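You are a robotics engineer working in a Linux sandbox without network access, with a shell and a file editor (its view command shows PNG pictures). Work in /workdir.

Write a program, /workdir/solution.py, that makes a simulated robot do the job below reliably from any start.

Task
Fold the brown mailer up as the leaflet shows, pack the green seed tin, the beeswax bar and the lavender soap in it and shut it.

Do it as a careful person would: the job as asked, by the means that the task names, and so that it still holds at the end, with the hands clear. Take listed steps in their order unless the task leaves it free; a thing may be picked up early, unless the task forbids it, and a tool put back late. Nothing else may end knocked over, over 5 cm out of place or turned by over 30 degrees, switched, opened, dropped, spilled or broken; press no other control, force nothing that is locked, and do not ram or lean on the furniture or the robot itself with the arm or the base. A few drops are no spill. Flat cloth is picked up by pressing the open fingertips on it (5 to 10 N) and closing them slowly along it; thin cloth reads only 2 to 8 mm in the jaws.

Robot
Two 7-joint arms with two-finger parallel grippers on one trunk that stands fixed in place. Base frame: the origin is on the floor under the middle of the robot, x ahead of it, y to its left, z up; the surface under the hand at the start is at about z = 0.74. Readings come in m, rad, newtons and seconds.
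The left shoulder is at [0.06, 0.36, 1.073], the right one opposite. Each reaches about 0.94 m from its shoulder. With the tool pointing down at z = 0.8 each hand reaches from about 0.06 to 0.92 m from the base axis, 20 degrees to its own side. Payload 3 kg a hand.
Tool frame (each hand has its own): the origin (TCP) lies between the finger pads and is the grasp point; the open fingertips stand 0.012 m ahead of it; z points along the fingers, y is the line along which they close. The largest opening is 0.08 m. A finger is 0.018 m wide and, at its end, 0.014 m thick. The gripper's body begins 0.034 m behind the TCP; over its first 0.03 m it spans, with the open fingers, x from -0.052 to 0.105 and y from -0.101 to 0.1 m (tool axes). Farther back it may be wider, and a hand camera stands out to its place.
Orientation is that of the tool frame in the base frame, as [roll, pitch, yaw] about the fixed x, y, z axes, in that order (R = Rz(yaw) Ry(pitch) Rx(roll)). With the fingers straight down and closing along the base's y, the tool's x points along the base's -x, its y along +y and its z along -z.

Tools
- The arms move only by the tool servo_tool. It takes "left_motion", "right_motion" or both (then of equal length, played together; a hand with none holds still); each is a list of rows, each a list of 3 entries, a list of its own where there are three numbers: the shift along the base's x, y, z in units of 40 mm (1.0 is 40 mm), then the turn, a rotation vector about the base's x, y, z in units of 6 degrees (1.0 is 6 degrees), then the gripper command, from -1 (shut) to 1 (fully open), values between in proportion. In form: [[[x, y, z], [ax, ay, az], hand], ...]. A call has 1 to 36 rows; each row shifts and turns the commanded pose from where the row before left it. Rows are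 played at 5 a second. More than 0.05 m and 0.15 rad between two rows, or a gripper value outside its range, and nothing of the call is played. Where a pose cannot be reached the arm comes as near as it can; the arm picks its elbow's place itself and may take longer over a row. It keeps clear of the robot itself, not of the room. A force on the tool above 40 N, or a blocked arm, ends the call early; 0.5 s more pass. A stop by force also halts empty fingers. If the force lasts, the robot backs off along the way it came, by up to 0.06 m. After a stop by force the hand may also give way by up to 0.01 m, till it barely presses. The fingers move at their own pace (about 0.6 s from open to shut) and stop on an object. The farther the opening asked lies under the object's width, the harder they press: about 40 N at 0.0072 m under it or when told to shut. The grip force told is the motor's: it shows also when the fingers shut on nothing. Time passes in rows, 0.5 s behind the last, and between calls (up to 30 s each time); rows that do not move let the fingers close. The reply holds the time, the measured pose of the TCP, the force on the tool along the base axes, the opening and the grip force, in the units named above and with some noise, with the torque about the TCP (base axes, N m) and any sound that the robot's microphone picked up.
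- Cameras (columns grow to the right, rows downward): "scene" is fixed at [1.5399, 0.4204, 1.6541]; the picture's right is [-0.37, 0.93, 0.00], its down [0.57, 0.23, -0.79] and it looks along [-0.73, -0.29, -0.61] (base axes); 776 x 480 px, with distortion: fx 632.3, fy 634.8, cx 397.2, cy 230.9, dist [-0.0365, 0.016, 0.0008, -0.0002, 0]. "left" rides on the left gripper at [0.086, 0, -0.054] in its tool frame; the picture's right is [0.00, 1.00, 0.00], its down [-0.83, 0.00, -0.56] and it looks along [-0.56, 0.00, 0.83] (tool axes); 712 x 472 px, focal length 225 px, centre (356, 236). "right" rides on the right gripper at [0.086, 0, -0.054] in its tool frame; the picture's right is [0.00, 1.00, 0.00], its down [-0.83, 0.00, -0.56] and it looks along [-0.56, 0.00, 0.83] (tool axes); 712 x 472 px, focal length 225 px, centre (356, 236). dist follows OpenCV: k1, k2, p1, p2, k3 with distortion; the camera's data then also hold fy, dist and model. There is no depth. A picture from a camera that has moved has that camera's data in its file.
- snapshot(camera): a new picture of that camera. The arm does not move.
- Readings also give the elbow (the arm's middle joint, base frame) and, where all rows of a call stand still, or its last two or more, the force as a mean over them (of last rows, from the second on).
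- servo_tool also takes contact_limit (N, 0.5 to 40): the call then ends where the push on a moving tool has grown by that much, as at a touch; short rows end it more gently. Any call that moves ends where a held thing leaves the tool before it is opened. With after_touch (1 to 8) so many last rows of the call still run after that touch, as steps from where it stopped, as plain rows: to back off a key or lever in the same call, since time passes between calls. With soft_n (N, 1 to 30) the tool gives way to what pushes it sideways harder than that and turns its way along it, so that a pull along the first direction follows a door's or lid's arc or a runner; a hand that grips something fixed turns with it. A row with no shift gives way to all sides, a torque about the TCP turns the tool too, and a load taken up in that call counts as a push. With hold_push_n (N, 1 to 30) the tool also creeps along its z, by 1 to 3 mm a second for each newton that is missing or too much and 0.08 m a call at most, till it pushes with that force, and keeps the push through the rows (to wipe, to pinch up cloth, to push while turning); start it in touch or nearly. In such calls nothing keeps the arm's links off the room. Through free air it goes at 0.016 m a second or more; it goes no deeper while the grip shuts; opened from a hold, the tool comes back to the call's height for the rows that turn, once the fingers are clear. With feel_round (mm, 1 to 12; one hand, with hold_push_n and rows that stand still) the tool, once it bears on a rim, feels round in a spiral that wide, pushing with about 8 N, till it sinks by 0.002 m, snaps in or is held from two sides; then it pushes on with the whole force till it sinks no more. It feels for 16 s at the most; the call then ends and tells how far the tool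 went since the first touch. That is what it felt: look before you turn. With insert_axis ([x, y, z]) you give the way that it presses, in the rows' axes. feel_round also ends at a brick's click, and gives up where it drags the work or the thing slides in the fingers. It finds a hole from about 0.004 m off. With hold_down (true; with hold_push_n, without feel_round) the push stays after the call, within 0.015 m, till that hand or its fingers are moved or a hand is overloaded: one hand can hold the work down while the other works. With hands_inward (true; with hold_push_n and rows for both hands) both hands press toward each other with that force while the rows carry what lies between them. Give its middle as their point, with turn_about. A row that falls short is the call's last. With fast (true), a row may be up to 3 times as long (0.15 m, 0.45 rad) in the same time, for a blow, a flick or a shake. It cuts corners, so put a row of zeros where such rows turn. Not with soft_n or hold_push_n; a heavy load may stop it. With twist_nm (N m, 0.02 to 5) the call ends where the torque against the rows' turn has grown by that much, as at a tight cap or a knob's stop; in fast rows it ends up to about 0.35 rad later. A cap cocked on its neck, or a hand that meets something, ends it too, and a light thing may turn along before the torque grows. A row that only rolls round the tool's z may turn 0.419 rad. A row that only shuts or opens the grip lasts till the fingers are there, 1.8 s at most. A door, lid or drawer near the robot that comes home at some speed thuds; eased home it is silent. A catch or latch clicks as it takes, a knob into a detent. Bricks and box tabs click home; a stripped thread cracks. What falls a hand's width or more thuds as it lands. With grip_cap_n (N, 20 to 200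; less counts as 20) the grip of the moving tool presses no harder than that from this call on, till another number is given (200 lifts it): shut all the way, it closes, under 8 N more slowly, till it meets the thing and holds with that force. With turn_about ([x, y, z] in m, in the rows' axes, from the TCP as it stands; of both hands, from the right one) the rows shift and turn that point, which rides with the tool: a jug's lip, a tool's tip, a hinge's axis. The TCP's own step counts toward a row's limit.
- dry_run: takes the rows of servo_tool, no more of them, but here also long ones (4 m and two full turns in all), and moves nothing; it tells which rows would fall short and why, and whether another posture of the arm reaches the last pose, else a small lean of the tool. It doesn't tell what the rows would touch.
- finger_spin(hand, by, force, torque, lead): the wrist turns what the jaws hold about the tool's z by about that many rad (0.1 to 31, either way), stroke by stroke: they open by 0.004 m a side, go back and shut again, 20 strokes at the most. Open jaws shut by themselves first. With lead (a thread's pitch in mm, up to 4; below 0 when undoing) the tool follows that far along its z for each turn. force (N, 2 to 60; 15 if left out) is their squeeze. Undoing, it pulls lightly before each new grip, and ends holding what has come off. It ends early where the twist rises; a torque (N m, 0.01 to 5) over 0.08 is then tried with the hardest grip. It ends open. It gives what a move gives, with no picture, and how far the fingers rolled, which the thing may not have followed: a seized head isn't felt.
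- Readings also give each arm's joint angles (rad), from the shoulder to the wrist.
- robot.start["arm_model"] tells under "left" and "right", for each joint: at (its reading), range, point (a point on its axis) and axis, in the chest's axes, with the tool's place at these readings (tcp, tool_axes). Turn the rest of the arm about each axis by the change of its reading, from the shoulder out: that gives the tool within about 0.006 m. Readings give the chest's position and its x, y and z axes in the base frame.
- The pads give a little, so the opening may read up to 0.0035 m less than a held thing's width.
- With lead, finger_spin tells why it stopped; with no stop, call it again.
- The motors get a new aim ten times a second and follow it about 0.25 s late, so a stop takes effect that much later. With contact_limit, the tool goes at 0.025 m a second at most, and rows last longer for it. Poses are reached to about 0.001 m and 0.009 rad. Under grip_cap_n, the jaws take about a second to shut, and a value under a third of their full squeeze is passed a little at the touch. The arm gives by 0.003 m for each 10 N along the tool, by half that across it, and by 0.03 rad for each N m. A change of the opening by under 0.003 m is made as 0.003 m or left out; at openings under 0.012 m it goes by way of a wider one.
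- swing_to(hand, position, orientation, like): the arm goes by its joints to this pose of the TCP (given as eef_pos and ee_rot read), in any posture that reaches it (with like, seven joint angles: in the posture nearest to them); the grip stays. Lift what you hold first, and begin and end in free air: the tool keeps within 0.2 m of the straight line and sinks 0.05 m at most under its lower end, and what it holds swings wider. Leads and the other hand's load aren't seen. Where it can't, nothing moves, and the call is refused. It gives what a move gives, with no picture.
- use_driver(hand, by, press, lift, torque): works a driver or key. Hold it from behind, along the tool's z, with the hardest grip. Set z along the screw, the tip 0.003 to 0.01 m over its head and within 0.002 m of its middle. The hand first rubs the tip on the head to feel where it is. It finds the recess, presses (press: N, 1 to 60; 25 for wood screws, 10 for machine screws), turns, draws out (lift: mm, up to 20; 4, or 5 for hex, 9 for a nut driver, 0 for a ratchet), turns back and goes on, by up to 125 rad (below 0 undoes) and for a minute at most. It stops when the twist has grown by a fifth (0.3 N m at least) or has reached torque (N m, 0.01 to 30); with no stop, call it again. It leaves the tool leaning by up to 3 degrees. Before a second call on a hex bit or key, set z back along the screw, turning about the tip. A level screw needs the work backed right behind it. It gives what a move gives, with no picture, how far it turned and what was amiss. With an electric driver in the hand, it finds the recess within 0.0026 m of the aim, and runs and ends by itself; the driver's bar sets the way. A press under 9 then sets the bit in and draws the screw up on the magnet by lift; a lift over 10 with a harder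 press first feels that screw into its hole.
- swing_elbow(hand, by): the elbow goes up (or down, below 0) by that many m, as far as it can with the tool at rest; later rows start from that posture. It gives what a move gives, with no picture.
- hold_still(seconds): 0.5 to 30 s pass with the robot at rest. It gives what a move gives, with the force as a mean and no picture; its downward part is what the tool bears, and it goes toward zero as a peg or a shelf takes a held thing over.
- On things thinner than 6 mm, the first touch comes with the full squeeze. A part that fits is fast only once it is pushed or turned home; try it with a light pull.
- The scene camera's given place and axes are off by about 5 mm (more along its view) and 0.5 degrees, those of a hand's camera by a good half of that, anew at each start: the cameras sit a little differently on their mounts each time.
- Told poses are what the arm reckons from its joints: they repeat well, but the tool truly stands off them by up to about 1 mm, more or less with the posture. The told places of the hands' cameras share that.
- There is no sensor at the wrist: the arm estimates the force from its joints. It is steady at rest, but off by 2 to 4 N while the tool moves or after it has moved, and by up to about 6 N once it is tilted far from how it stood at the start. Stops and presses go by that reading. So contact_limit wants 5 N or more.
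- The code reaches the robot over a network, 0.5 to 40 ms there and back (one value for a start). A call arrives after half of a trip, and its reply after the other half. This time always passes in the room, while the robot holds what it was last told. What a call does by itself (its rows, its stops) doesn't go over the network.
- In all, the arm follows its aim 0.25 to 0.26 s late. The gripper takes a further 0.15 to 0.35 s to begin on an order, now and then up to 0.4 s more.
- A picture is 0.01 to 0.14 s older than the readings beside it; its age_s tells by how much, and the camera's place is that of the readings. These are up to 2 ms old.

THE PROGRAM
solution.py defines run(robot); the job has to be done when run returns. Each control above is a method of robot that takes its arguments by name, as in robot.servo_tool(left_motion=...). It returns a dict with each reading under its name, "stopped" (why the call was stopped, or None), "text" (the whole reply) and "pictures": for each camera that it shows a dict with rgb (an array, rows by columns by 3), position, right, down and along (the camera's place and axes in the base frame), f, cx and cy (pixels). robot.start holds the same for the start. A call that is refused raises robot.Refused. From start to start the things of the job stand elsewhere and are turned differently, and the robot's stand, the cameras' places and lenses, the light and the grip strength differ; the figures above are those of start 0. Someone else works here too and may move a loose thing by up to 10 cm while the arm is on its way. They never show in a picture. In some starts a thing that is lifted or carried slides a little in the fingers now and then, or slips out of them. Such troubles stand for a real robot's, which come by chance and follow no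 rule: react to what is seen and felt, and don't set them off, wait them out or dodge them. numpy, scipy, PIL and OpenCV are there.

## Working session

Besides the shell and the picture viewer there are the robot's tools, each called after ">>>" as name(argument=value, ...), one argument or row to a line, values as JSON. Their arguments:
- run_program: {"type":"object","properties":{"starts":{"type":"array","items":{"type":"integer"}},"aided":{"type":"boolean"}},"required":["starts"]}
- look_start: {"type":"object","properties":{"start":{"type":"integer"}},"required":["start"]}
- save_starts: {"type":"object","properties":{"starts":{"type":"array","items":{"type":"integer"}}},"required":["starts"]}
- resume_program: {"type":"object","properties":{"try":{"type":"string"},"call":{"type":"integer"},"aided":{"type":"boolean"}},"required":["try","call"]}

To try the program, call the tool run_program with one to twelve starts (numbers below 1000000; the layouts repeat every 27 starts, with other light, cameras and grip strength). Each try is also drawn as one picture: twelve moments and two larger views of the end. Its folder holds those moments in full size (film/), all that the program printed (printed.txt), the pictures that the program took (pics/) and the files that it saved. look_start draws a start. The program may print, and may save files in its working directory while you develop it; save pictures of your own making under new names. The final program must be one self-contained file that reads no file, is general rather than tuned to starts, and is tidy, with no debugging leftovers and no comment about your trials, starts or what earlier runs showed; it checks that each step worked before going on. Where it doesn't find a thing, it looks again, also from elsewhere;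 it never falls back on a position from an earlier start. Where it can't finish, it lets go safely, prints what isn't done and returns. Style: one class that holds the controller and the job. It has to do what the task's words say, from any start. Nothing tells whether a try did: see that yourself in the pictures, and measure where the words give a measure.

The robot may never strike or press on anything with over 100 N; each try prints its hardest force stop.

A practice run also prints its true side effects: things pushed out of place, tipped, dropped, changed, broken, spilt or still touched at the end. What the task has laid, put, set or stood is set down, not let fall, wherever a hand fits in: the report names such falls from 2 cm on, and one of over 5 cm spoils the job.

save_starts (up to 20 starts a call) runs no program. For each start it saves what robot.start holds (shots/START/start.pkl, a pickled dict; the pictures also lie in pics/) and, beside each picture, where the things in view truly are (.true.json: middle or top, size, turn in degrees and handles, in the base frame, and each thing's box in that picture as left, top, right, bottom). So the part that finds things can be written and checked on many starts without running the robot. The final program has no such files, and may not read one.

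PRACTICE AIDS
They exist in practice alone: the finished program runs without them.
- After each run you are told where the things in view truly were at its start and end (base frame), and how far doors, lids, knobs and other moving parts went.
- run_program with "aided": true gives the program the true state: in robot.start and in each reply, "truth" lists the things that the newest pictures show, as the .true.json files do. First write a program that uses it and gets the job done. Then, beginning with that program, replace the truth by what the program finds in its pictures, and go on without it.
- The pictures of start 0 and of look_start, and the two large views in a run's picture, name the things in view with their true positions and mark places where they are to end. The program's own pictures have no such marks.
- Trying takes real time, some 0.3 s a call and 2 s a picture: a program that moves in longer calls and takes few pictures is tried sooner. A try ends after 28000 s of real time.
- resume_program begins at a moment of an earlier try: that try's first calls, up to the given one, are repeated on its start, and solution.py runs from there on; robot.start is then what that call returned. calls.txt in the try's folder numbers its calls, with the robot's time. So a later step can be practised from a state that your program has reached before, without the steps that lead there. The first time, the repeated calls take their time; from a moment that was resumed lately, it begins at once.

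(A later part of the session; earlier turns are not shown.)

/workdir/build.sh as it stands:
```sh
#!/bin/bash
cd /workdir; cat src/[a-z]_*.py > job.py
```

```bash
cd /workdir && cat src/f_fold.py src/g_main.py src/d_track.py
```

```text
    # ------------------------------------------------------------------ poses about the mailer

    @staticmethod
    def finger_extent(axes, normal):
        """How far the shut fingertips reach from their middle along a direction."""
        return 9.6 * abs(normal @ axes[:, 0]) + 12 * abs(normal @ axes[:, 1])

    @staticmethod
    def on_wall(side, angle, radius, lean, x=0.0, camera=None, extent=8.0):
        """Fingertips against the outside of the front (-1) or back (1) wall, at a radius from its crease."""
        y = 51.5 + radius * cos(angle) + 1.5 * sin(angle) + extent * cos(lean)
        z = 1.5 + radius * sin(angle) - 1.5 * cos(angle) - extent * sin(lean)
        return np.array([x, side * y, z]), down(90 * side if camera is None else camera, lean * side), 0

    def on_ear(self, side, wall, wall_angle, angle, radius, height, axes):
        """Fingertips against the outside of an ear of the front (-1) or back (1) wall."""
        up = np.array([0, wall * cos(wall_angle), sin(wall_angle)])
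        inward = np.array([0, -wall * sin(wall_angle), cos(wall_angle)])
        out = np.array([side, 0, 0])
        normal = out * sin(angle) - inward * cos(angle)
        touch = (side * 90, wall * 51.5, 1.5) + up * height + radius * (out * cos(angle) + inward * sin(angle))
        return touch + normal * (1.5 + self.finger_extent(axes, normal)), axes, 0

    @staticmethod
    def tilted(side, tilt, pose):
        """A pose carried along as one side of the mailer is raised about the opposite edge of its floor."""
        spin, edge = turn(y=-side * tilt), np.array([-side * 93, 0, 0])
        return (edge + spin @ (pose[0] - edge), spin @ pose[1], *pose[2:])

    def on_flap(self, side, outer, bend, radius, lean, deeper=0.0, tilt=0.0, y=0.0, gap=0.0, out=0.0):
        """The back of a finger against a side flap's inner wall, which is bent against its outer wall."""
        x, z = (93.3, 1.5) + sum(length * np.array([cos(angle), sin(angle)]) for length, angle in (
            (58, outer), (6.9, outer + bend / 2), (radius, outer + bend), (1.5, outer + bend - 90)))
        axes = down(-90, 0, side * lean)
        touch = self.tilted(side, tilt, (np.array([side * x, y, z]), axes))[0]
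        return touch + deeper * axes[:, 2] + (12 + gap / 2) * np.array([side * cos(lean), 0, -sin(lean)]) + (side * out, 0, 0), axes, gap

    @staticmethod
    def astride(side, x, z, gap, lean=0.0):
        """The jaws astride a side wall, with the outer finger's pad at x and z."""
        return np.array([side * (x - gap / 2 * cos(lean)), 0, z + gap / 2 * sin(lean)]), down(-90, 0, side * lean)

    @staticmethod
    def on_lid(angle, height):
        """A point up the lid, which stands at an angle, and the ways up it and out of its inside."""
        up = np.array([0, -sin(angle - 1.5), cos(angle - 1.5)])
        return (0, 53, 59.5) + height * up, up, np.array([0, -up[2], up[1]])

    def on_wing(self, side, angle, height, radius, lid, swivel, out=0.0):
        """A corner of the fingertips against the outside of a wing."""
        point, _, forward = self.on_lid(lid, height)
        outward = np.array([side, 0, 0])
        normal = outward * sin(angle) - forward * cos(angle)
        axes = turn(z=side * swivel) @ down(90 - 90 * side, 0, 42 * side)
        corner = axes @ (np.tanh(4 * normal @ axes) * (9.6, 12, 0))
        touch = point + outward * (82 + out) + radius * (outward * cos(angle) + forward * sin(angle))
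        return touch + corner + normal * (1.5 + self.finger_extent(axes, normal) - normal @ corner), axes, 0

    def on_tuck(self, lid, angle, radius, lean, off=0.0, deeper=0.0):
        """An edge of the fingertips on the outside of the tuck flap."""
        _, along, inward = self.on_lid(lid + angle, 0)
        axes = down(-90, -lean)
        touch = self.on_lid(lid, 99.6)[0] + radius * along - (1.5 + off) * inward + (0, deeper, 0)
        return touch + axes @ (-9 * np.tanh(8 * inward @ axes[:, 0]), 0, 0.6), axes, 0

    def round_tuck(self, lid, angle):
        """The jaws on both faces of the tuck flap, from its left corner."""
        along = self.on_lid(lid + angle, 0)[1]
        return self.on_lid(lid, 99.6)[0] + 26 * along + (-58, 0, 0), turn(x=lid + angle - 1.5) @ down(0, 0, -55)

    def round_front(self, x, camera, lean=0.0, height=38.0):
        """The jaws on both faces of the front wall, from above."""
        angle = np.clip(self.angle("front"), 78, 92)
        return np.array([x, -51.5 - (height + 5) / np.tan(np.radians(angle)), height]), down(camera, angle - 90, lean)

    # ------------------------------------------------------------------ holding and moving the mailer

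    def take_hold(self, hand, pose, *then, partner=()):
        """Close the jaws on card at the pose that a function gives, after a close look."""
        def back(distance):
            tip, axes = pose()
            return tip - distance * axes[:, 2], axes, 36

        self.come(hand, raised(back(35), 35), pose(), *then, partner=partner)
        self.look()
        self.work(hand, back(35))
        if self.work(hand, pose(), step=8, contact_limit=7):
            raise RuntimeError("the fingers came down on the card")
        self.grip(hand, 0)
        if not 1.2 < self.opening(hand) < 14:
            raise RuntimeError("the jaws missed the card")

    def front_hold(self, hand):
        side = SIDE[hand]
        return self.round_front(-56 * side, 90 + 90 * side, -30 * side)

    @staticmethod
    def side_hold(hand):
        return np.array([-90.0 * SIDE[hand], -22, 42]), down(-90, -38)

    def settle(self, poses, outline, yaw):
        """Carry the mailer by its front wall to where these poses can be taken, unless they can be here."""
        yaw = self.yaw if abs(wrap(self.yaw - yaw - 5)) < 18 else yaw
        near = self.centre if yaw == self.yaw else np.array([max(self.work_place[0][0], 560 - yaw / 1.7), self.centre[1], 0])
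        place, yaw = self.station(poses, outline, yaw, near, stay=35 * (yaw == self.yaw))
        if np.linalg.norm(place - self.centre) < 13 and yaw == self.yaw:
            return
        by = wrap(yaw - self.yaw)
        options = []
        for hand, camera in itertools.product(HANDS, (0, 180)):
            tip, axes = self.round_front(0, camera)
            way = [((place - self.centre) * t @ turn(z=self.yaw) + turn(z=by * t) @ tip + 7 * UP, turn(z=by * t) @ axes)
                   for t in np.linspace(0, 1, 7)]
            cost = self.effort(hand, [self.world(pose) for pose in way])
            room = min(self.hand_room(*self.world(pose)) for pose in way)
            options.append((cost + 8 * max(0, 15 - room), hand, camera, way))
        _, hand, camera, way = min(options, key=lambda option: option[0])
        self.park(OTHER[hand], wide=True)
        self.take_hold(hand, lambda: self.round_front(0, camera), *way)
        tip, axes = self.aim[hand]
        by, start = wrap(yaw - self.yaw), self.centre
        way = [(start + (place - start) * t + turn(z=by * t) @ (tip - start), turn(z=by * t) @ axes) for t in np.linspace(0, 1, 7)]
        stop = self.go(hand, *[raised(pose, 7) for pose in way], way[-1], step=14, sweep=4)
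        if stop:
            raise RuntimeError(stop)
        self.state[:3] = *place[:2], self.yaw + by
        self.let_go(hand)
        self.park(*HANDS)
        self.look()

    # ------------------------------------------------------------------ laying the blank out

    def plan_work(self):
        """Choose where the blank is to lie, and map how far each cell of the table is out of the work's way."""
        circle = [(233 * cos(angle), 37 + 233 * sin(angle), 0) for angle in range(0, 360, 15)]
        poses = {"right": [(PIVOT, down(-90, -8)), self.on_wall(-1, 1, 68, 3, 30), self.on_wall(-1, 1, 66, 0, 30, 0),
                           self.on_wall(-1, 55, 45, 22, 30), self.on_wall(-1, 135, 45, 24, 30)],
                 "left": [(np.array([-25, 12, 6]), down(90, 22)), self.on_wall(1, 8, 215, 42)]}
        self.work_place = place, yaw = self.station(poses, circle, 0, np.array([560, self.centre[1], 0]), GOODS)
        pivot = place + turn(z=yaw) @ PIVOT
        drag = pivot - self.world((PIVOT, np.eye(3)))[0]
        free = np.any([self.footprint(drag * t) for t in np.linspace(0, 1, 5)], 0)
        free |= self.stencil([self.oblong(110, 420, 210)], place, yaw)
        free |= (np.linalg.norm(GRID - pivot[:2], axis=2) < 233) | self.stencil([self.oblong(220, 470, 20)], place, 0)
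        behind = (GRID[..., 0] > place[0]) & (np.abs(GRID[..., 1] - place[1]) < 200)
        self.siding = self.distance_to(free | behind)

    def lay_out(self):
        """Pin the blank with one fingertip, drag it to its place and push it round the pin with the other hand."""
        place, yaw = self.work_place
        goal = place + turn(z=yaw) @ PIVOT
        pinning = None
        for _ in range(10):
            pivot = self.centre + turn(z=self.yaw) @ PIVOT
            drag, by = goal - pivot, wrap(yaw - self.yaw)
            if np.linalg.norm(drag) < 12 and abs(by) < 5:
                break
            hand = "right" if np.linalg.norm(drag) < 12 or self.spare_reach("right", pivot, down(-90, -8)) > 12 else "left"
            axes = down(90 * SIDE[hand], 8 * SIDE[hand])
            if hand != pinning or np.linalg.norm(self.aim[hand][0] - pivot) > 14:
                if pinning:
                    self.lift_off(pinning, 50)
                self.park(OTHER[hand])
                pushes = [(goal + 200 * turn(z=angle)[:, 0], down(90)) for angle in (130, 80, 30) if hand == "right"]
                self.travel(hand, (pivot + 70 * UP, axes, 0), (pivot, axes), (goal, axes), partner=pushes)
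                self.look()
                self.go(hand, (self.centre + turn(z=self.yaw) @ PIVOT + 6 * UP, axes), step=15)
                self.press(hand, 7)
                pinning = hand
            elif np.linalg.norm(drag) >= 12:
                self.go(hand, (self.aim[hand][0] + drag * (1.1, 1.1, 0), axes), step=6, hold_push_n=7, hold_down=True)
                self.state[:2] += drag[:2]
                self.look()
            else:
                self.push_round(by)
        if pinning:
            self.lift_off(pinning, 50)
        self.park(*HANDS)
        self.look()

    def push_round(self, by):
        """One stroke of the left fingertips on an edge of the blank, round the pin of the right ones."""
        sense = np.sign(by)
        pin = self.pose("right")[0] * (1, 1, 0)
        edges = (((195, -46.5), (0, -1)), ((-195, 46.5), (0, 1)), ((81, 224), (1, 0)), ((-72, -108.7), (0, -1)), ((-137, -74), (-1, 0)))
        other = self.spheres("right", self.joints("right"))
        options = []
        for (point, normal), camera in itertools.product(edges, (60, 90, 120)):
            point, normal = (np.array([sense * x, y, 0]) @ turn(z=-self.yaw) for x, y in (point, normal))
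            arm = self.centre + point - pin
            if np.cross(normal, arm)[2] * sense < 100:
                continue
            axes, way = down(camera), []
            for angle in np.linspace(0, by, int(abs(by) / 8) + 2):
                spin = turn(z=angle)
                tip = pin + spin @ (arm + normal * self.finger_extent(axes, spin @ normal)) + 1.2 * UP
                beside = abs(wrap(bearing(tip - pin) - camera)) < 75 and wrap(bearing(tip - pin) - bearing(pin - SHOULDER["left"]) - 20) > 32
                balls = np.vstack([self.hand_at(tip + rise * UP, axes) for rise in (0, 100)])
                if not beside or min(self.spare_reach("left", tip, axes), self.hand_room(tip, axes), self.apart(balls, other).min()) < 12:
                    break
                way.append((tip, axes, 0))
                reached = angle
            if len(way) > 1:
                options.append((abs(reached) - self.posture("left", way[::3] + way[-1:])[0] / 5, abs(reached), way, normal))
        if not options:
            raise RuntimeError("no edge of the blank is in reach")
        _, angle, way, normal = max(options, key=lambda option: option[0])
        start, end = ((pose[0] + 10 * turn(z=turned) @ normal, *pose[1:]) for pose, turned in ((way[0], 0), (way[-1], sense * angle)))
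        self.travel("left", raised(start, 50), start, *way[::3])
        self.go("left", raised(start, 10), raised(start, 4), start, *way, end, raised(end, 20), raised(end, 90), step=12)
        self.state[:3] = *(pin + turn(z=sense * angle) @ (self.centre - pin))[:2], self.yaw + sense * angle
        self.look()

    # ------------------------------------------------------------------ front and back walls

    def pin(self, hand, x, y, axes, force, *then, partner=()):
        """Come over a point of the mailer, look, and press it on the table."""
        low = np.array([x, y, 11.0]), axes, 0
        self.come(hand, raised(low, 80), low, *then, partner=partner)
        self.look()
        self.work(hand, raised(low, 40), low, step=15)
        self.press(hand, 8)
        if force > 8:
            self.press(hand, force)

    def fold_front(self):
        """Rub the front wall's edge up off the table, then get under it and bend it well past upright."""
        def rub(angle, radius=53.5):
            return self.on_wall(-1, angle, radius, -1, 30, 0, 12)

        def bend(angle, radius=45, lean=24):
            return self.on_wall(-1, angle, radius, lean, 30, extent=10)

        self.pin("left", -25, 12, down(90, 22), 19, partner=[rub(0.5), bend(35, 48, 20), bend(138)])
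        if self.angle("front") < 6:
            self.come("right", raised(rub(0.5, 66), 60), rub(0.5), rub(28))
            self.look()
            self.work("right", raised(rub(0.5, 66), 10), rub(0.5, 66), step=12)
            self.work("right", rub(0.5), rub(0.5), *map(rub, (4, 8, 15, 22, 28)), step=2.5)
            self.wait(3)
            self.work("right", rub(20, 57), rub(10, 70), raised(rub(10, 70), 40), step=6)
            self.expect({"front": 10})
        start = max(2, self.angle("front") - 20)
        way = [bend(*values) for values in ((2, 53.5, 3), (8, 53.5, 5), (16, 53.5, 8), (25, 52, 14), (35, 48, 20), (55, 45, 22),
                                            (75,), (90,), (105,), (120,), (130,), (138,)) if values[0] >= start]
        outside = bend(start, 70, 3)
        self.come("right", raised(outside, 50), outside, *way[::3])
        self.work("right", raised(outside, 8), outside, step=12)
        self.work("right", *way, step=4.5)
        self.wait(6)
        self.work("right", *map(bend, (120, 100, 80, 60)), bend(60, 90), step=10)
        self.expect({"front": 80})
        self.lift_off("left", 70)
        self.park(*HANDS)
        self.look("front")

    def crease_back(self):
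        """The lid is too limp to lift the back wall by, so hold that flat and swing the floor up instead."""
        def swung(angle, lean):
            return np.array([60, 51.5 - 103 * cos(angle) + 34 * sin(lean), 1.5 + 103 * sin(angle) + 34 * cos(lean)]), down(0, lean)

        way = [swung(*values) for values in ((10, -4), (20, -2), (35, 0), (50, 2), (65, 3), (80, 4), (90, 5), (96, 6))]
< truncated lines 263-363 >
...and):
        """Bending the ears has pushed the back wall out: pull it upright again by one of them."""
        side = -SIDE[hand]
        crease = np.array([0, 51.5, 1.5])

        def on_ear(wall):
            spin = turn(x=wall - 69)
            return crease + spin @ (side * 86, -9.5, 40.5), spin @ down(-90, 8)

        wall = self.angle("back")
        self.come(hand, (*raised(on_ear(wall), 55), 28), on_ear(wall), on_ear(97))
        self.work(hand, on_ear(wall), step=10)
        self.grip(hand, 0, 20)
        self.work(hand, *map(on_ear, np.linspace(wall, 97, 4)), step=4, sweep=4)
        self.wait(8)
        self.grip(hand, 24)
        self.shift(hand, back=45, step=12)
        self.expect({"back": 85, ("back ear", side): 91})

    def roll_poses(self, side):
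        hand = "right" if side > 0 else "left"
        return {hand: [self.on_flap(side, 0, 0, 56.4, 25, 10, 10, -22, out=15), self.astride(side, 96, 10, 20)],
                OTHER[hand]: [self.front_hold(OTHER[hand])]}

    def roll_side(self, side):
        """Stand a side flap up, roll it over the ears and press its tab into the slot in the floor."""
        hand = "right" if side > 0 else "left"
        holder = OTHER[hand]
        self.settle(self.roll_poses(side), FLAPS, -90)
        self.take_hold(holder, partial(self.front_hold, holder), partner=self.roll_poses(side)[hand])
        if self.angle("back") < 82:
            self.right_back_wall(hand)

        def flap(*values, **named):
            return self.on_flap(side, *values, **named)

        under = flap(0, 0, 56.4, 25, 10, 10, -22, out=15)
        if self.angle(("outer", side)) < 25:
            self.come(hand, raised(under, 70), under, flap(60, 40, 44, 18), self.astride(side, 96, 10, 20))
            self.look()
            hold = self.local(self.aim[holder][0]), turn(z=-self.yaw) @ self.aim[holder][1]
            self.move(**{hand: [self.world(under)], holder: [self.world(self.tilted(side, 10, hold))]}, step=12, sweep=2)
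            lift = ((0, 0, 10, 10), (10, 2, 11, 7), (20, 8, 11, 3), (30, 15, 11, 0), (42, 24, 11, 0))
            self.move(**{hand: [self.world(flap(outer, bend, 56.4, 25, deeper, tilt, -22)) for outer, bend, deeper, tilt in lift],
                         holder: [self.world(self.tilted(side, values[3], hold)) for values in lift]}, step=6, sweep=1.2)
            over = ((52, 33, 22, -18), (62, 42, 18, -12), (75, 52, 12, -6), (88, 65, 6, 0), (92, 80, 3, 0))
            self.work(hand, *[flap(outer, bend, 44, lean, y=y) for outer, bend, lean, y in over], step=8)
            self.wait(5)
            self.work(hand, flap(75, 62, 44, 10), flap(60, 52, 44, 12), flap(45, 45, 44, 12), flap(45, 45, 44, 12, out=25), step=12)
        else:
            self.come(hand, raised(flap(35, 45, 44, 12, out=35), 80), self.astride(side, 96, 10, 20))
            self.work(hand, flap(35, 45, 44, 12, out=35), step=12)
        self.work(hand, flap(45, 45, 44, 12, out=25, gap=54), step=12)
        self.grip(hand, 54)
        self.work(hand, *[flap(outer, bend, 46, 12, gap=54) for outer, bend in ((50, 50), (62, 55), (78, 65), (88, 78))], step=8)
        self.work(hand, self.astride(side, 103, 50, 54, 12), self.astride(side, 96.5, 48, 54, 12), step=4)
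        for x, z, gap, lean in ((96.5, 38, 52, 6), (96.5, 30, 42, 0), (96.5, 24, 32, 0), (96, 21, 22, 0), (96, 21, 15, 0)):
            self.insist(hand, self.astride(side, x, z, gap, lean), step=4)
            self.grip(hand, gap)
        self.insist(hand, self.astride(side, 95.5, 21, 10), step=4)
        self.grip(hand, 0, 20)
        self.insist(hand, self.astride(side, 95.5, 9, 10), step=1.5)
        self.grip(hand, 24)
        upright = down(-90)
        self.work(hand, (np.array([side * 90, 0, 30]), upright), (np.array([side * 88, 0, 85]), upright), step=10)
        self.grip(hand, 0)
        self.work(hand, (np.array([side * 88, 0, 70]), upright), step=10)
        self.work(hand, (np.array([side * 88, 0, 53]), upright), step=1.2, contact_limit=18)
        self.work(hand, (np.array([side * 88, 0, 100]), upright), step=12)
        self.expect({("outer", side): 90, ("top", side): 90, ("inner", side): 90, "front": 88, "back": 88,
                     ("front ear", side): 90, ("back ear", side): 90})
        self.let_go(holder)
        self.park(*HANDS)
        self.look(("outer", side))

    def insist(self, hand, pose, **options):
        """Go to a pose about the mailer, also where the card slides in the jaws on the way."""
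        for _ in range(4):
            if not self.work(hand, pose, **options):
                return

    # ------------------------------------------------------------------ the lid

    def fold_wing(self, side):
        """Hold the far side wall and bend a wing round until it springs back to just inside square."""
        hand = "right" if side > 0 else "left"
        lid = self.angle("lid")

        def wing(*values, **named):
            return self.on_wing(side, *values, **named)

        start = min(-25, self.angle(("wing", side)) - 25)
        behind = [wing(start, 48, 38, lid, 0, out=45), wing(start, 48, 38, lid, 0)]
        way = [wing(*values) for values in (
            (10, 48, 38, lid + 4, 0), (30, 45, 37, lid + 10, -5), (55, 40, 35, lid + 12, -20), (90, 34, 33, -10, -45),
            (120, 30, 32, -20, -62), (140, 30, 32, -27, -72), (150, 30, 32, -31, -78), (154, 30, 32, -33, -79))]
        self.settle({hand: [behind[0], way[3], way[-1]], OTHER[hand]: [self.side_hold(OTHER[hand])]}, BOX, -90)
        self.take_hold(OTHER[hand], partial(self.side_hold, OTHER[hand]), partner=behind + way[1::2])
        self.come(hand, (np.array([side * 200, -20, 140]), behind[0][1], 0), *behind, *way[1::2])
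        self.look()
        self.work(hand, behind[0])
        self.work(hand, behind[1], *way, step=8)
        self.wait(10)
        clear = wing(75, 34, 38, -20, -45)
        self.work(hand, way[5], way[4], wing(90, 34, 33, -20, -45), clear, step=10)
        self.work(hand, (clear[0] + (side * 60, -60, 30), clear[1]))
        self.expect({("wing", side): 96})
        self.let_go(OTHER[hand], 32)
        self.park(*HANDS)
        self.look(("wing", side), "lid")

    def fold_tuck(self):
        """Take the tuck flap by its faces and turn it forward."""
        way = [self.round_tuck(*values) for values in ((-28, 25), (-30, 50), (-30, 75), (-30, 90), (-30, 100))]
        poses = [self.round_tuck(-17, 0), *way[::2]]
        self.settle({"left": poses, "right": [self.side_hold("right")]}, BOX, -90)
        self.take_hold("right", partial(self.side_hold, "right"), partner=poses)
        self.take_hold("left", lambda: self.round_tuck(self.angle("lid"), self.angle("tuck")), *way[::2])
        self.work("left", *way, step=8, sweep=4.5)
        self.wait(8)
        self.work("left", self.round_tuck(-28, 80), self.round_tuck(-26, 60), step=8, sweep=4.5)
        self.let_go("left")
        self.expect({"tuck": 53})
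        self.let_go("right", 32)
        self.park(*HANDS)
        self.look("tuck", "lid")

    def shut(self):
        """Bring the lid down with one hand, steady it with the other while the flap is tucked in, and press it home."""
        def stop(z, y=64.5):
            return np.array([0, y, z]), down(90, 2), 0

        def on_top(z):
            return np.array([0, -37, z]), down(-90, -25), 0

        self.settle({"right": [self.on_tuck(-17, 53, 30, 0, 50), self.on_tuck(52, 118, 30, 30), on_top(60)],
                     "left": [stop(11), stop(130, 100)]}, BOX, 0)
        lid, tuck = self.angle("lid"), self.angle("tuck")
        sweep = [self.on_tuck(*values) for values in ((lid, tuck, 34, 0), (lid + 8, tuck + 9, 34, 0), (4, 70, 34, 0), (20, 76, 34, 0),
                                                      (35, 78, 34, 0), (45, 78, 34, 10), (50, 78, 32, 15))]
        self.come("right", raised(self.on_tuck(lid, tuck, 30, 0, 15), 40), *sweep[::2], self.on_tuck(52, 118, 30, 30), on_top(60),
                  partner=[stop(130, 120), stop(11)])
        self.work("right", self.on_tuck(lid, tuck, 30, 0, 15))
        self.work("right", *sweep, step=8)
        self.expect({"lid": 45, "tuck": 78})
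        self.come("left", stop(130, 120), stop(11))
        self.look()
        self.work("left", stop(90, 78), step=20)
        self.work("left", stop(44, 78), stop(44), stop(34), step=5)
        lag = 0.0
        for values, z in (((52, 95, 30, 25), 34), ((52, 110, 30, 30), 34), ((52, 118, 30, 30), 34), ((52, 118, 30, 30), 34),
                          ((57, 117, 28, 30), 29.5), ((62, 115, 26, 30), 25), ((66, 113, 25, 30), 21.5), ((69, 111, 24, 30), 19)):
            self.move([self.world(stop(z))], [self.world(self.on_tuck(*values, deeper=lag))], step=4)
            give = {hand: self.local(self.pose(hand)[0]) - self.local(self.aim[hand][0]) for hand in HANDS}
            lag = give["left"][1] - give["right"][1]
        toward = turn(z=self.yaw)[:, 1]
        self.shift("right", -18 * toward, step=4)
        self.shift("right", -22 * toward + 40 * UP, step=10)
        self.work("left", stop(11), step=3)
        self.work("right", on_top(110))
        self.work("right", on_top(85), step=8)
        self.work("right", on_top(60), step=2.5)
        self.work("left", stop(11, 72), stop(100, 85), step=20)
        self.wait(5)
        self.work("right", on_top(75), step=3)
        self.work("right", on_top(120))
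        self.expect({"lid": 91, "tuck": 92})
        self.park(*HANDS)
        self.look("lid")

    # ------------------------------------------------------------------ the job

    def steps(self):
        """The job in the leaflet's order: what each step is, how it is done and how to tell that it is."""
        def laid_out():
            return abs(wrap(self.yaw - self.work_place[1])) < 9 and np.linalg.norm(self.centre - self.work_place[0]) < 25

        def within(low, high, *creases):
            return lambda: all(low < self.angle(crease) < high for crease in creases)

        yield "finding the things", self.survey, lambda: self.siding is not None
        yield "making room", self.clear_table, lambda: not self.in_the_way()
        yield "laying the blank out", self.lay_out, laid_out
        yield "raising the front wall", self.fold_front, within(68, 100, "front")
        yield "creasing the back wall", self.crease_back, within(28, 100, "back")
        yield "standing both walls up", self.fold_walls, within(79, 100, "front", "back")
        for side in (1, -1):
            yield "folding the ears in", partial(self.fold_ears, side), within(84, 125, ("front ear", side), ("back ear", side))
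        for side in (-1, 1):
            yield "locking a side wall", partial(self.roll_side, side), within(82, 98, ("outer", side))
        for side in (1, -1):
            yield "folding a wing", partial(self.fold_wing, side), within(90, 115, ("wing", side))
        yield "folding the tuck flap", self.fold_tuck, within(35, 90, "tuck")
        for name in PLACES:
            yield "packing the " + name, partial(self.pack, name), partial(self.packed.count, name)
        yield "shutting the lid", self.shut, within(86, 100, "lid")

    def survey(self):
        """Find the blank, the leaflet and the goods, and calibrate the cameras on the blank."""
        views = [self.view(camera, picture) for camera, picture in self.robot.start["pictures"].items()]
        self.move(*[[raised(self.aim[hand], max(0, 330 - self.aim[hand][0][2]))] for hand in HANDS], step=40)
        for spread in (0, 120, 240):
            if spread:
                self.move(*[[(np.array([480, (140 + spread) * SIDE[hand], 330]), down(135 * SIDE[hand]))] for hand in HANDS], step=40)
                views += self.snap("scene", *HANDS)
            if self.find_blank(views):
                break
        else:
            raise RuntimeError("the blank is not to be seen")
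        x, y, _ = self.world((PIVOT, np.eye(3)))[0]
        for ahead, camera in ((max(x - 190, 380), 135), (min(x + 50, 660), 45)):
            self.move(*[[(np.array([ahead, y + 190 * SIDE[hand], 330]), down(camera * SIDE[hand]))] for hand in HANDS], step=40)
            views += self.snap("scene", *HANDS)
        self.calibrate(views)
        covered = self.map_table(views)
        self.find_goods(views)
        self.map_clutter(covered)
        self.plan_work()

    def recover(self):
        """After a mishap, put down what is held, get both hands clear and look afresh."""
        for hand in sorted(HANDS, key=lambda hand: -self.pose(hand)[0][2]):
            self.aim[hand] = self.pose(hand)
            if self.held and self.opening(hand) > 25 and self.gap[hand] == 0:
                self.set_down(hand)
            elif self.aim[hand][0][2] < 200:
                self.let_go(hand, max(self.gap[hand], self.opening(hand) + 16 * (self.opening(hand) > 1)))
                self.shift(hand, 50 * UP, step=15)
        self.look(*CREASES)
        self.park(*HANDS)
        self.look(*CREASES)

    def attempt(self, name, work, done):
        """Do a step until it is seen to be done."""
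        for _ in range(4):
            try:
                work()
            except (RuntimeError, self.robot.Refused) as trouble:
                print(f"{name}: {trouble}")
                for _ in range(3):
                    try:
                        self.recover()
                        break
                    except (RuntimeError, self.robot.Refused) as trouble:
                        print(f"getting clear: {trouble}")
            if done():
                return True
        return False

    def run(self):
        steps = list(self.steps())
        for index, step in enumerate(steps):
            if not self.attempt(*step):
                print("Not done: " + ", ".join(name for name, *_ in steps[index:]))
                return
        print("The mailer is folded, packed and shut.")


def run(robot):
    MailerJob(robot).run()
    # ------------------------------------------------------------------ following the mailer

    def look(self, *creases):
        """Fit the mailer's place and creases to new pictures; the creases named may be far from what is expected."""
        self.track(self.snap("scene", *HANDS), creases)

    def look_at_good(self, name, hand):
        """Find one of the goods again, wherever it now is. Returns how far its ends have moved."""
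        was, were = self.goods[name]
        views = self.snap(hand)
        seen = self.fit_good(name, views, was, were)
        if not seen or np.linalg.norm(seen[0] - was) > 6:
            seen = self.seek_good(name, views + self.snap("scene", OTHER[hand]), hand)
        self.goods[name] = seen[0], were + wrap(2 * (seen[1] - were)) / 2
        return np.linalg.norm(seen[0] - was) + 30 * abs(sin(seen[1] - were))

    def seek_good(self, name, views, hand):
        raise NotImplementedError

    def check_packed(self, hand):
        raise NotImplementedError
```

```bash
cd /workdir && cat dev_tail.py && cat mkdev.sh last.sh
```

```text
# ======================================================================= development harness
import builtins, pickle, time, os, traceback, glob
np.set_printoptions(precision=1, suppress=True, linewidth=220)
NAMES = {"front": "front wall", "back": "back wall", "lid": "lid", "tuck": "tuck flap"}
for _s, _w in ((1, "right"), (-1, "left")):
    for _k, _n in (("front ear", "front ear"), ("back ear", "back ear"), ("outer", "outer wall"), ("top", "wall top"), ("inner", "inner wall"), ("wing", "lid wing")):
        NAMES[_k, _s] = f"{_w} {_n}"
SHORT = {k: "".join(w[0] for w in n.split()) if n != "lid" else n for k, n in NAMES.items()}
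def log(*a):
    with open("log.txt", "a") as f: builtins.print(*a, file=f)
def where():
    f = sys._getframe(); o = []
    while f:
        if f.f_code.co_name in vars(MailerJob) and f.f_code.co_name not in ("move", "go", "work", "come", "attempt", "run", "shift", "snap", "track"): o.append(f"{f.f_code.co_name}:{f.f_lineno}")
        f = f.f_back
    return "<".join(o[:3])
class Proxy:
    def __init__(s, robot):
        s.r = robot; s.start = robot.start; s.Refused = robot.Refused; s.n = 0; s.T = {}; s.job = None; s.take(robot.start); s.pics = []
    def take(s, o):
        for t in o.get("truth") or []: s.T[t["name"]] = t
    def __getattr__(s, name):
        def call(**kw):
            try: o = getattr(s.r, name)(**kw)
            except s.Refused as e:
                s.n += 1; log(s.n, "REFUSED", name, str(e)[:200], where()); raise
            s.n += 1; s.take(o); j = s.job
            if name == "snapshot": s.pics.append((kw["camera"], o["pictures"][kw["camera"]])); return o
            old, j.reply = j.reply, o
            hands = [h for h in HANDS if h + "_motion" in kw or kw.get("hand") == h] or HANDS
            txt = " | ".join(f"{h[0]} {j.local(j.pose(h)[0])} e{j.local(j.pose(h)[0]) - j.local(j.aim[h][0]) if name != 'swing_to' else ''} F{np.array(o[h + '_wrist_force']) @ turn(z=j.yaw)} g{j.opening(h):.1f}" for h in hands)
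            j.reply = old
            extra = [l for l in o["text"].split("\n") if "heard" in l]
            log(f"  {s.n} {o['clock']:.0f}s {where()} {txt} {s.brief()}", *extra, "STOP " + o["stopped"][:110] if o["stopped"] else "")
            return o
        return call
    last = {}
    def brief(s, full=False):
        if "brown mailer" not in s.T: return ""
        m = s.T["brown mailer"]; now = {SHORT[k]: s.T["brown mailer " + n]["now"] for k, n in NAMES.items() if "brown mailer " + n in s.T}
        now.update(x=m["centre"][0] * 1000, y=m["centre"][1] * 1000, yaw=m["yaw"], tilt=m["tilt"])
        ch = {k: v for k, v in now.items() if abs(v - s.last.get(k, 0)) > 1.4 or full and abs(v) > 1.4}; s.last = {**s.last, **ch}
        return " ".join(f"{k}={v:.0f}" for k, v in ch.items())
class Dev(MailerJob):
    def true_state(s):
        T = s.robot.T; st = s.state.copy()
        if "brown mailer" in T:
            m = T["brown mailer"]; st[:3] = *np.array(m["centre"][:2]) * 1000, s.yaw + wrap(m["yaw"] - s.yaw)
            piv = [(T["brown mailer " + NAMES[k]]["pivot"], PANELS[k][1]) for k in ("front", "back", ("outer", 1), ("outer", -1)) if "brown mailer " + NAMES[k] in T]
            if len(piv) == 4 and m["tilt"] < 2:
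                W, L = (np.array([p[i][:2] for p in piv], float) for i in (0, 1)); W *= 1000
                st[:2] = (W.mean(0) * 4 + st[:2]) / 5; W -= W.mean(0)
                st[2] += 0.6 * wrap(np.degrees(np.arctan2((L[:, 0] * W[:, 1] - L[:, 1] * W[:, 0]).sum(), (L * W).sum())) - st[2])
        for i, k in enumerate(CREASES):
            if "brown mailer " + NAMES[k] in T: st[3 + i] = T["brown mailer " + NAMES[k]]["now"]
        return st
    def dump(s, kind, **more):
        r = s.robot; pics, r.pics = r.pics, []
        keep = {k: v for k, v in s.reply.items() if k.startswith(("left", "right"))}
        for _, p in pics: p["jpg"] = cv2.imencode(".png", p["rgb"])[1]
        pickle.dump(dict(kind=kind, where=where(), pics=[(c, {k: v for k, v in p.items() if k != "rgb"}) for c, p in pics], reply=keep, state=s.state.copy(),
                         true=s.true_state(), T=dict(r.T), goods=dict(s.goods), packed=list(s.packed), held=s.held, mounts=dict(s.mounts), wood=dict(s.wood), **more), open(f"d{r.n + s.base:04}_{kind}.pkl", "wb"))
    def true_good(s, name):
        t = s.robot.T[name]; return np.array([t["centre"][0] * 1000, t["centre"][1] * 1000, 3.0 * (name in s.packed)]), t["yaw"]
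    def view(s, camera, picture):
        v = super().view(camera, picture)
        if s.siding is None: s.surveyed.append((camera, picture, {k: v for k, v in s.reply.items() if k.startswith(("left", "right"))}))
        return v
    def calibrate(s, views):
        pickle.dump(dict(views=s.surveyed, state=s.state.copy(), true=s.true_state(), T=dict(s.robot.T)), open("survey.pkl", "wb")); s.robot.pics = []
        if "calib" in TRUTH: s.state = s.true_state()
        else: super().calibrate(views); log("  CALIB", s.mounts, "err", (s.state - s.true_state())[:3])
    def find_goods(s, views):
        if "goods" in TRUTH: s.goods = {n: s.true_good(n) for n in GOODS}
        else: super().find_goods(views)
        log("  goods", s.goods, "leaflet", s.leaflet, s.robot.T.get("mailer leaflet", {}).get("centre"))
    def track(s, views, creases):
        s.dump("look", creases=creases); was = s.state.copy(); true = s.true_state()
        if "track" in TRUTH: s.state = true
        else: t = time.time(); super().track(views, creases); log(f"  TRACK {time.time() - t:.1f}s", s.state[:3], " ".join(f"{SHORT[k]}={s.angle(k):.0f}" for k in CREASES if abs(s.angle(k)) > 3),
                                                                "ERR", (s.state - true)[:3], " ".join(f"{SHORT[k]}={e:.0f}" for k, e in zip(CREASES, (s.state - true)[3:]) if abs(e) > 2.5) if s.robot.T else "")
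        log(f"  {s.robot.n} LOOK {where()} moved {(s.state - was)[:3]}")
    def look_at_good(s, name, hand):
        if "goods" not in TRUTH:
            was = dict(s.goods); d = super().look_at_good(name, hand); s.dump("good", name=name, hand=hand, was=was)
            log(f"  {s.robot.n} GOOD {name} {s.goods[name][0]} {s.goods[name][1]:.0f} moved {d:.1f}", *(("ERR", s.goods[name][0] - s.true_good(name)[0], wrap(2 * (s.goods[name][1] - s.true_good(name)[1])) / 2) if name in s.robot.T else ())); return d
        s.snap(hand); s.dump("good", name=name, hand=hand, was=dict(s.goods)); was, were = s.goods[name]; c, y = s.true_good(name)
        s.goods[name] = c, were + wrap(2 * (y - were)) / 2; d = np.linalg.norm(c - was) + 30 * abs(sin(y - were))
        log(f"  {s.robot.n} GOOD {name} {c} {y} tilt {s.robot.T[name]['tilt']} moved {d:.1f}"); return d
    def check_packed(s, hand):
        if "goods" not in TRUTH: super().check_packed(hand)
        else: s.snap(hand, "scene")
        s.dump("packed", hand=hand)
        log("  PACKED", s.packed, *[f"{s.local(np.array(s.robot.T[n]['centre']) * 1000 - TABLE * UP)} {wrap(s.robot.T[n]['yaw'] - s.yaw):.0f} t{s.robot.T[n]['tilt']}" for n in s.packed if n in s.robot.T])
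    def attempt(s, name, work, done):
        s.index += 1
        if s.index < s.first: return True
        if s.index > LAST: return False
        keep = {k: v for k, v in vars(s).items() if k not in ("robot", "reply", "surveyed", "first", "base")}
        pickle.dump((keep, s.robot.T, s.robot.n + s.base), open(f"step{s.index:02}.pkl", "wb"))
        t = time.time(); log(f"== step {s.index} {name} at call {s.robot.n + s.base}")
        tries = [0]
        def logged():
            tries[0] += 1
            if tries[0] > TRIES: raise SystemExit
            try: work()
            except Exception as e: log("TROUBLE", repr(e)[:200], "<".join(f"{f.name}:{f.lineno}" for f in traceback.extract_tb(e.__traceback__)[:0:-1])); raise
            finally: log(f"-- {name}: {s.robot.brief(True)} est {s.state}")
        try: ok = super().attempt(name, logged, done)
        except SystemExit: ok = False
        log(f"== {'ok' if ok else 'FAILED'} {name} tries {tries[0]} real {time.time() - t:.0f}s"); return ok
import sys
def run(robot):
    p = Proxy(robot); j = Dev(p); p.job = j; j.surveyed = []; j.index = -1; j.first = 0; j.base = 0
    if RESUME:
        keep, T, j.base = pickle.load(open(glob.glob(f"/workdir/runs/{RESUME[0]:03}_*/step{RESUME[1]:02}.pkl")[0], "rb")); vars(j).update(keep); p.T = {**T, **p.T}
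        j.first, j.index = RESUME[1], -1
    try: j.run()
    except Exception: log(traceback.format_exc()); raise
#!/bin/bash
# usage: mkdev.sh "truth parts" resume last tries
cd /workdir; ./build.sh; cat job.py dev_tail.py > solution.py
echo "TRUTH='${1}'.split(); RESUME=${2:-None}; LAST=${3:-99}; TRIES=${4:-4}" >> solution.py; python3 -c "import solution"
#!/bin/bash
d=$(ls -d /workdir/runs/* | sort -V | tail -1); echo $d; cat $d/log.txt | cut -c1-${1:-200}
```

```bash
cd /workdir && sed -n 258,368p src/f_fold.py
```

```text
        """The lid is too limp to lift the back wall by, so hold that flat and swing the floor up instead."""
        def swung(angle, lean):
            return np.array([60, 51.5 - 103 * cos(angle) + 34 * sin(lean), 1.5 + 103 * sin(angle) + 34 * cos(lean)]), down(0, lean)

        way = [swung(*values) for values in ((10, -4), (20, -2), (35, 0), (50, 2), (65, 3), (80, 4), (90, 5), (96, 6))]
        presser = np.array([-65.0, 84, 6]), down(90, 22)
        self.settle({"right": [swung(0, -4), way[-1]], "left": [presser]}, BLANK, 0)
        self.pin("left", *presser[0][:2], presser[1], 18, partner=way[1::2])
        self.take_hold("right", lambda: swung(0, -4), *way[1::2])
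        stop = self.work("right", *way, step=8)
        if not stop:
            self.wait(10)
            stop = self.work("right", *way[-3:2:-1], step=8)
        if stop:
            raise RuntimeError(stop)
        self.lift_off("left", 30)
        self.work("left", (np.array([-65, 130, 70]), presser[1]), (np.array([-65, 300, 90]), presser[1]))
        self.work("right", *way[2::-1], swung(0, -4), step=8)
        self.let_go("right", 40)
        self.expect({"front": 52, "back": 45})
        self.park(*HANDS)
        self.look("front", "back")

    def fold_walls(self):
        """Bend the back wall and then the front wall so far over that they spring back to upright."""
        def back(angle, radius=47, lean=42):
            return self.on_wall(1, angle, radius, lean)

        def front(angle, radius=47, lean=42):
            return self.on_wall(-1, angle, radius, lean)

        leaning = down(-90, -22)
        holder = np.array([-10.0, -22, 14]), leaning
        outside = front(32, 70, 22)
        self.settle({"right": [(np.array([-10, -22, 3]), down(-90)), outside, front(90), front(150, 47, 35)],
                     "left": [back(8, 215), back(160, 47, 26)]}, BLANK, 0)
        under = [back(8, 215), back(10, 150), back(15, 110), back(25, 75)]
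        self.pin("right", -10, -22, down(-90), 8, holder, outside, front(90), front(150), partner=[under[0], back(90), back(150)])
        self.press("right", 19, holder)
        self.come("left", raised(under[0], 160), *under, back(90), back(160, 47, 26))
        self.work("left", *under)
        self.work("left", back(40, 55), *map(back, (55, 70, 85, 100, 115, 130, 138, 144, 150)), step=6)
        self.wait(2)
        self.lift_off("right", 14)
        self.work("right", (np.array([-10, -55, 70]), leaning), (np.array([0, -105, 75]), leaning), outside, step=12)
        self.work("left", back(148, 47, 34), back(152, 47, 30), back(156, 47, 28), back(160, 47, 26), step=3, sweep=2.5)
        self.wait(12)
        self.work("left", back(148, 47, 34), back(134), step=6)
        self.work("right", front(42, 55, 26), front(60, 47, 34), *map(front, (75, 90, 110, 125, 135)),
                  front(143, 47, 40), front(149, 47, 37), front(154, 47, 35), step=5, sweep=3)
        self.wait(12)
        ease = ((130,), (110,), (90,), (70, 50, 34), (45, 65, 25))
        self.move([self.world(back(*values)) for values in ease], [self.world(front(*values)) for values in ease], step=10)
        self.move([self.world(back(30, 110, 35)), self.world(back(40, 200, 25))], [self.world(front(60, 110, 15))])
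        self.expect({"front": 86, "back": 85, "lid": -17})
        self.expect({(ear, side): -11 for ear in ("front ear", "back ear") for side in (1, -1)})
        self.park(*HANDS)
        self.look("front", "back", "lid")

    # ------------------------------------------------------------------ ears and side walls

    def fold_ears(self, side):
        """Hold the front wall with one hand and bend both ears of a side in with the other."""
        hand = "right" if side > 0 else "left"

        def back(angle, radius, height, swivel, lean_y, lean_x, wall):
            return self.on_ear(side, 1, wall, angle, radius, height, down(-90 + side * swivel, lean_y, side * lean_x))

        def front(angle, radius, height, lean_y, lean_x):
            return self.on_ear(side, -1, 87, angle, radius, height, down(-90, lean_y, side * lean_x))

        def beside(x, y, z, axes=down(-90 + side * 20, -2, 25 * side)):
            return np.array([side * x, y, z]), axes, 0

        behind = [beside(175, 30, 100), beside(160, 60, 30), beside(158, 81, 16), beside(135, 81, 15)]
        backs = [back(*values) for values in (
            (15, 43, 14, 20, 0, 25, 85), (30, 41, 14, 15, 2, 25, 88), (45, 40, 14, 5, 0, 25, 88), (60, 39, 14, 0, -8, 25, 88),
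            (75, 38, 15, 0, -13, 23, 88), (90, 36, 16, 0, -14, 20, 88), (120, 33, 18, 0, -14, 10, 83),
            (140, 31, 21, 0, -14, 5, 76), (155, 31, 23, 0, -12, 2, 70), (165, 31, 25, 0, -10, 0, 66))]
        fronts = [front(*values) for values in (
            (-28, 38, 24, -3, 18), (0, 36, 24, -3, 18), (30, 35, 24, -3, 20), (60, 34, 24, -3, 22), (90, 34, 24, -3, 22),
            (120, 33, 24, 0, 16), (140, 33, 26, 0, 12), (155, 33, 28, 2, 10), (165, 33, 29, 3, 8))]
        poses = self.roll_poses(side)
        poses[hand] += [behind[2], backs[-1], fronts[0]]
        self.settle(poses, FLAPS, -90)
        way = behind + backs[::3] + fronts[::4]
        self.take_hold(OTHER[hand], partial(self.front_hold, OTHER[hand]), partner=way)
        self.come(hand, *way)
        self.look()
        if self.angle(("back ear", side)) < 80:
            self.work(hand, *behind[1:], step=12)
            self.work(hand, *backs, step=7)
            self.wait(10)
            self.work(hand, *backs[7:4:-1], beside(120, 8, 25, down(-90, -14, 20 * side)), beside(135, -20, 75, fronts[0][1]), step=9)
            self.expect({("back ear", side): 97, "back": 69})
        if self.angle(("front ear", side)) < 80:
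            self.work(hand, raised(fronts[0], 50), fronts[0], step=15)
            self.work(hand, *fronts[1:], step=7)
            self.wait(10)
            self.work(hand, *fronts[6:3:-1], beside(120, -22, 30, fronts[4][1]), beside(135, -30, 100, fronts[4][1]), step=9)
            self.expect({("front ear", side): 98})
        self.let_go(OTHER[hand])
        self.park(*HANDS)
        self.look(("back ear", side), ("front ear", side), "back")

    def right_back_wall(self, hand):
        """Bending the ears has pushed the back wall out: pull it upright again by one of them."""
        side = -SIDE[hand]
        crease = np.array([0, 51.5, 1.5])

        def on_ear(wall):
```

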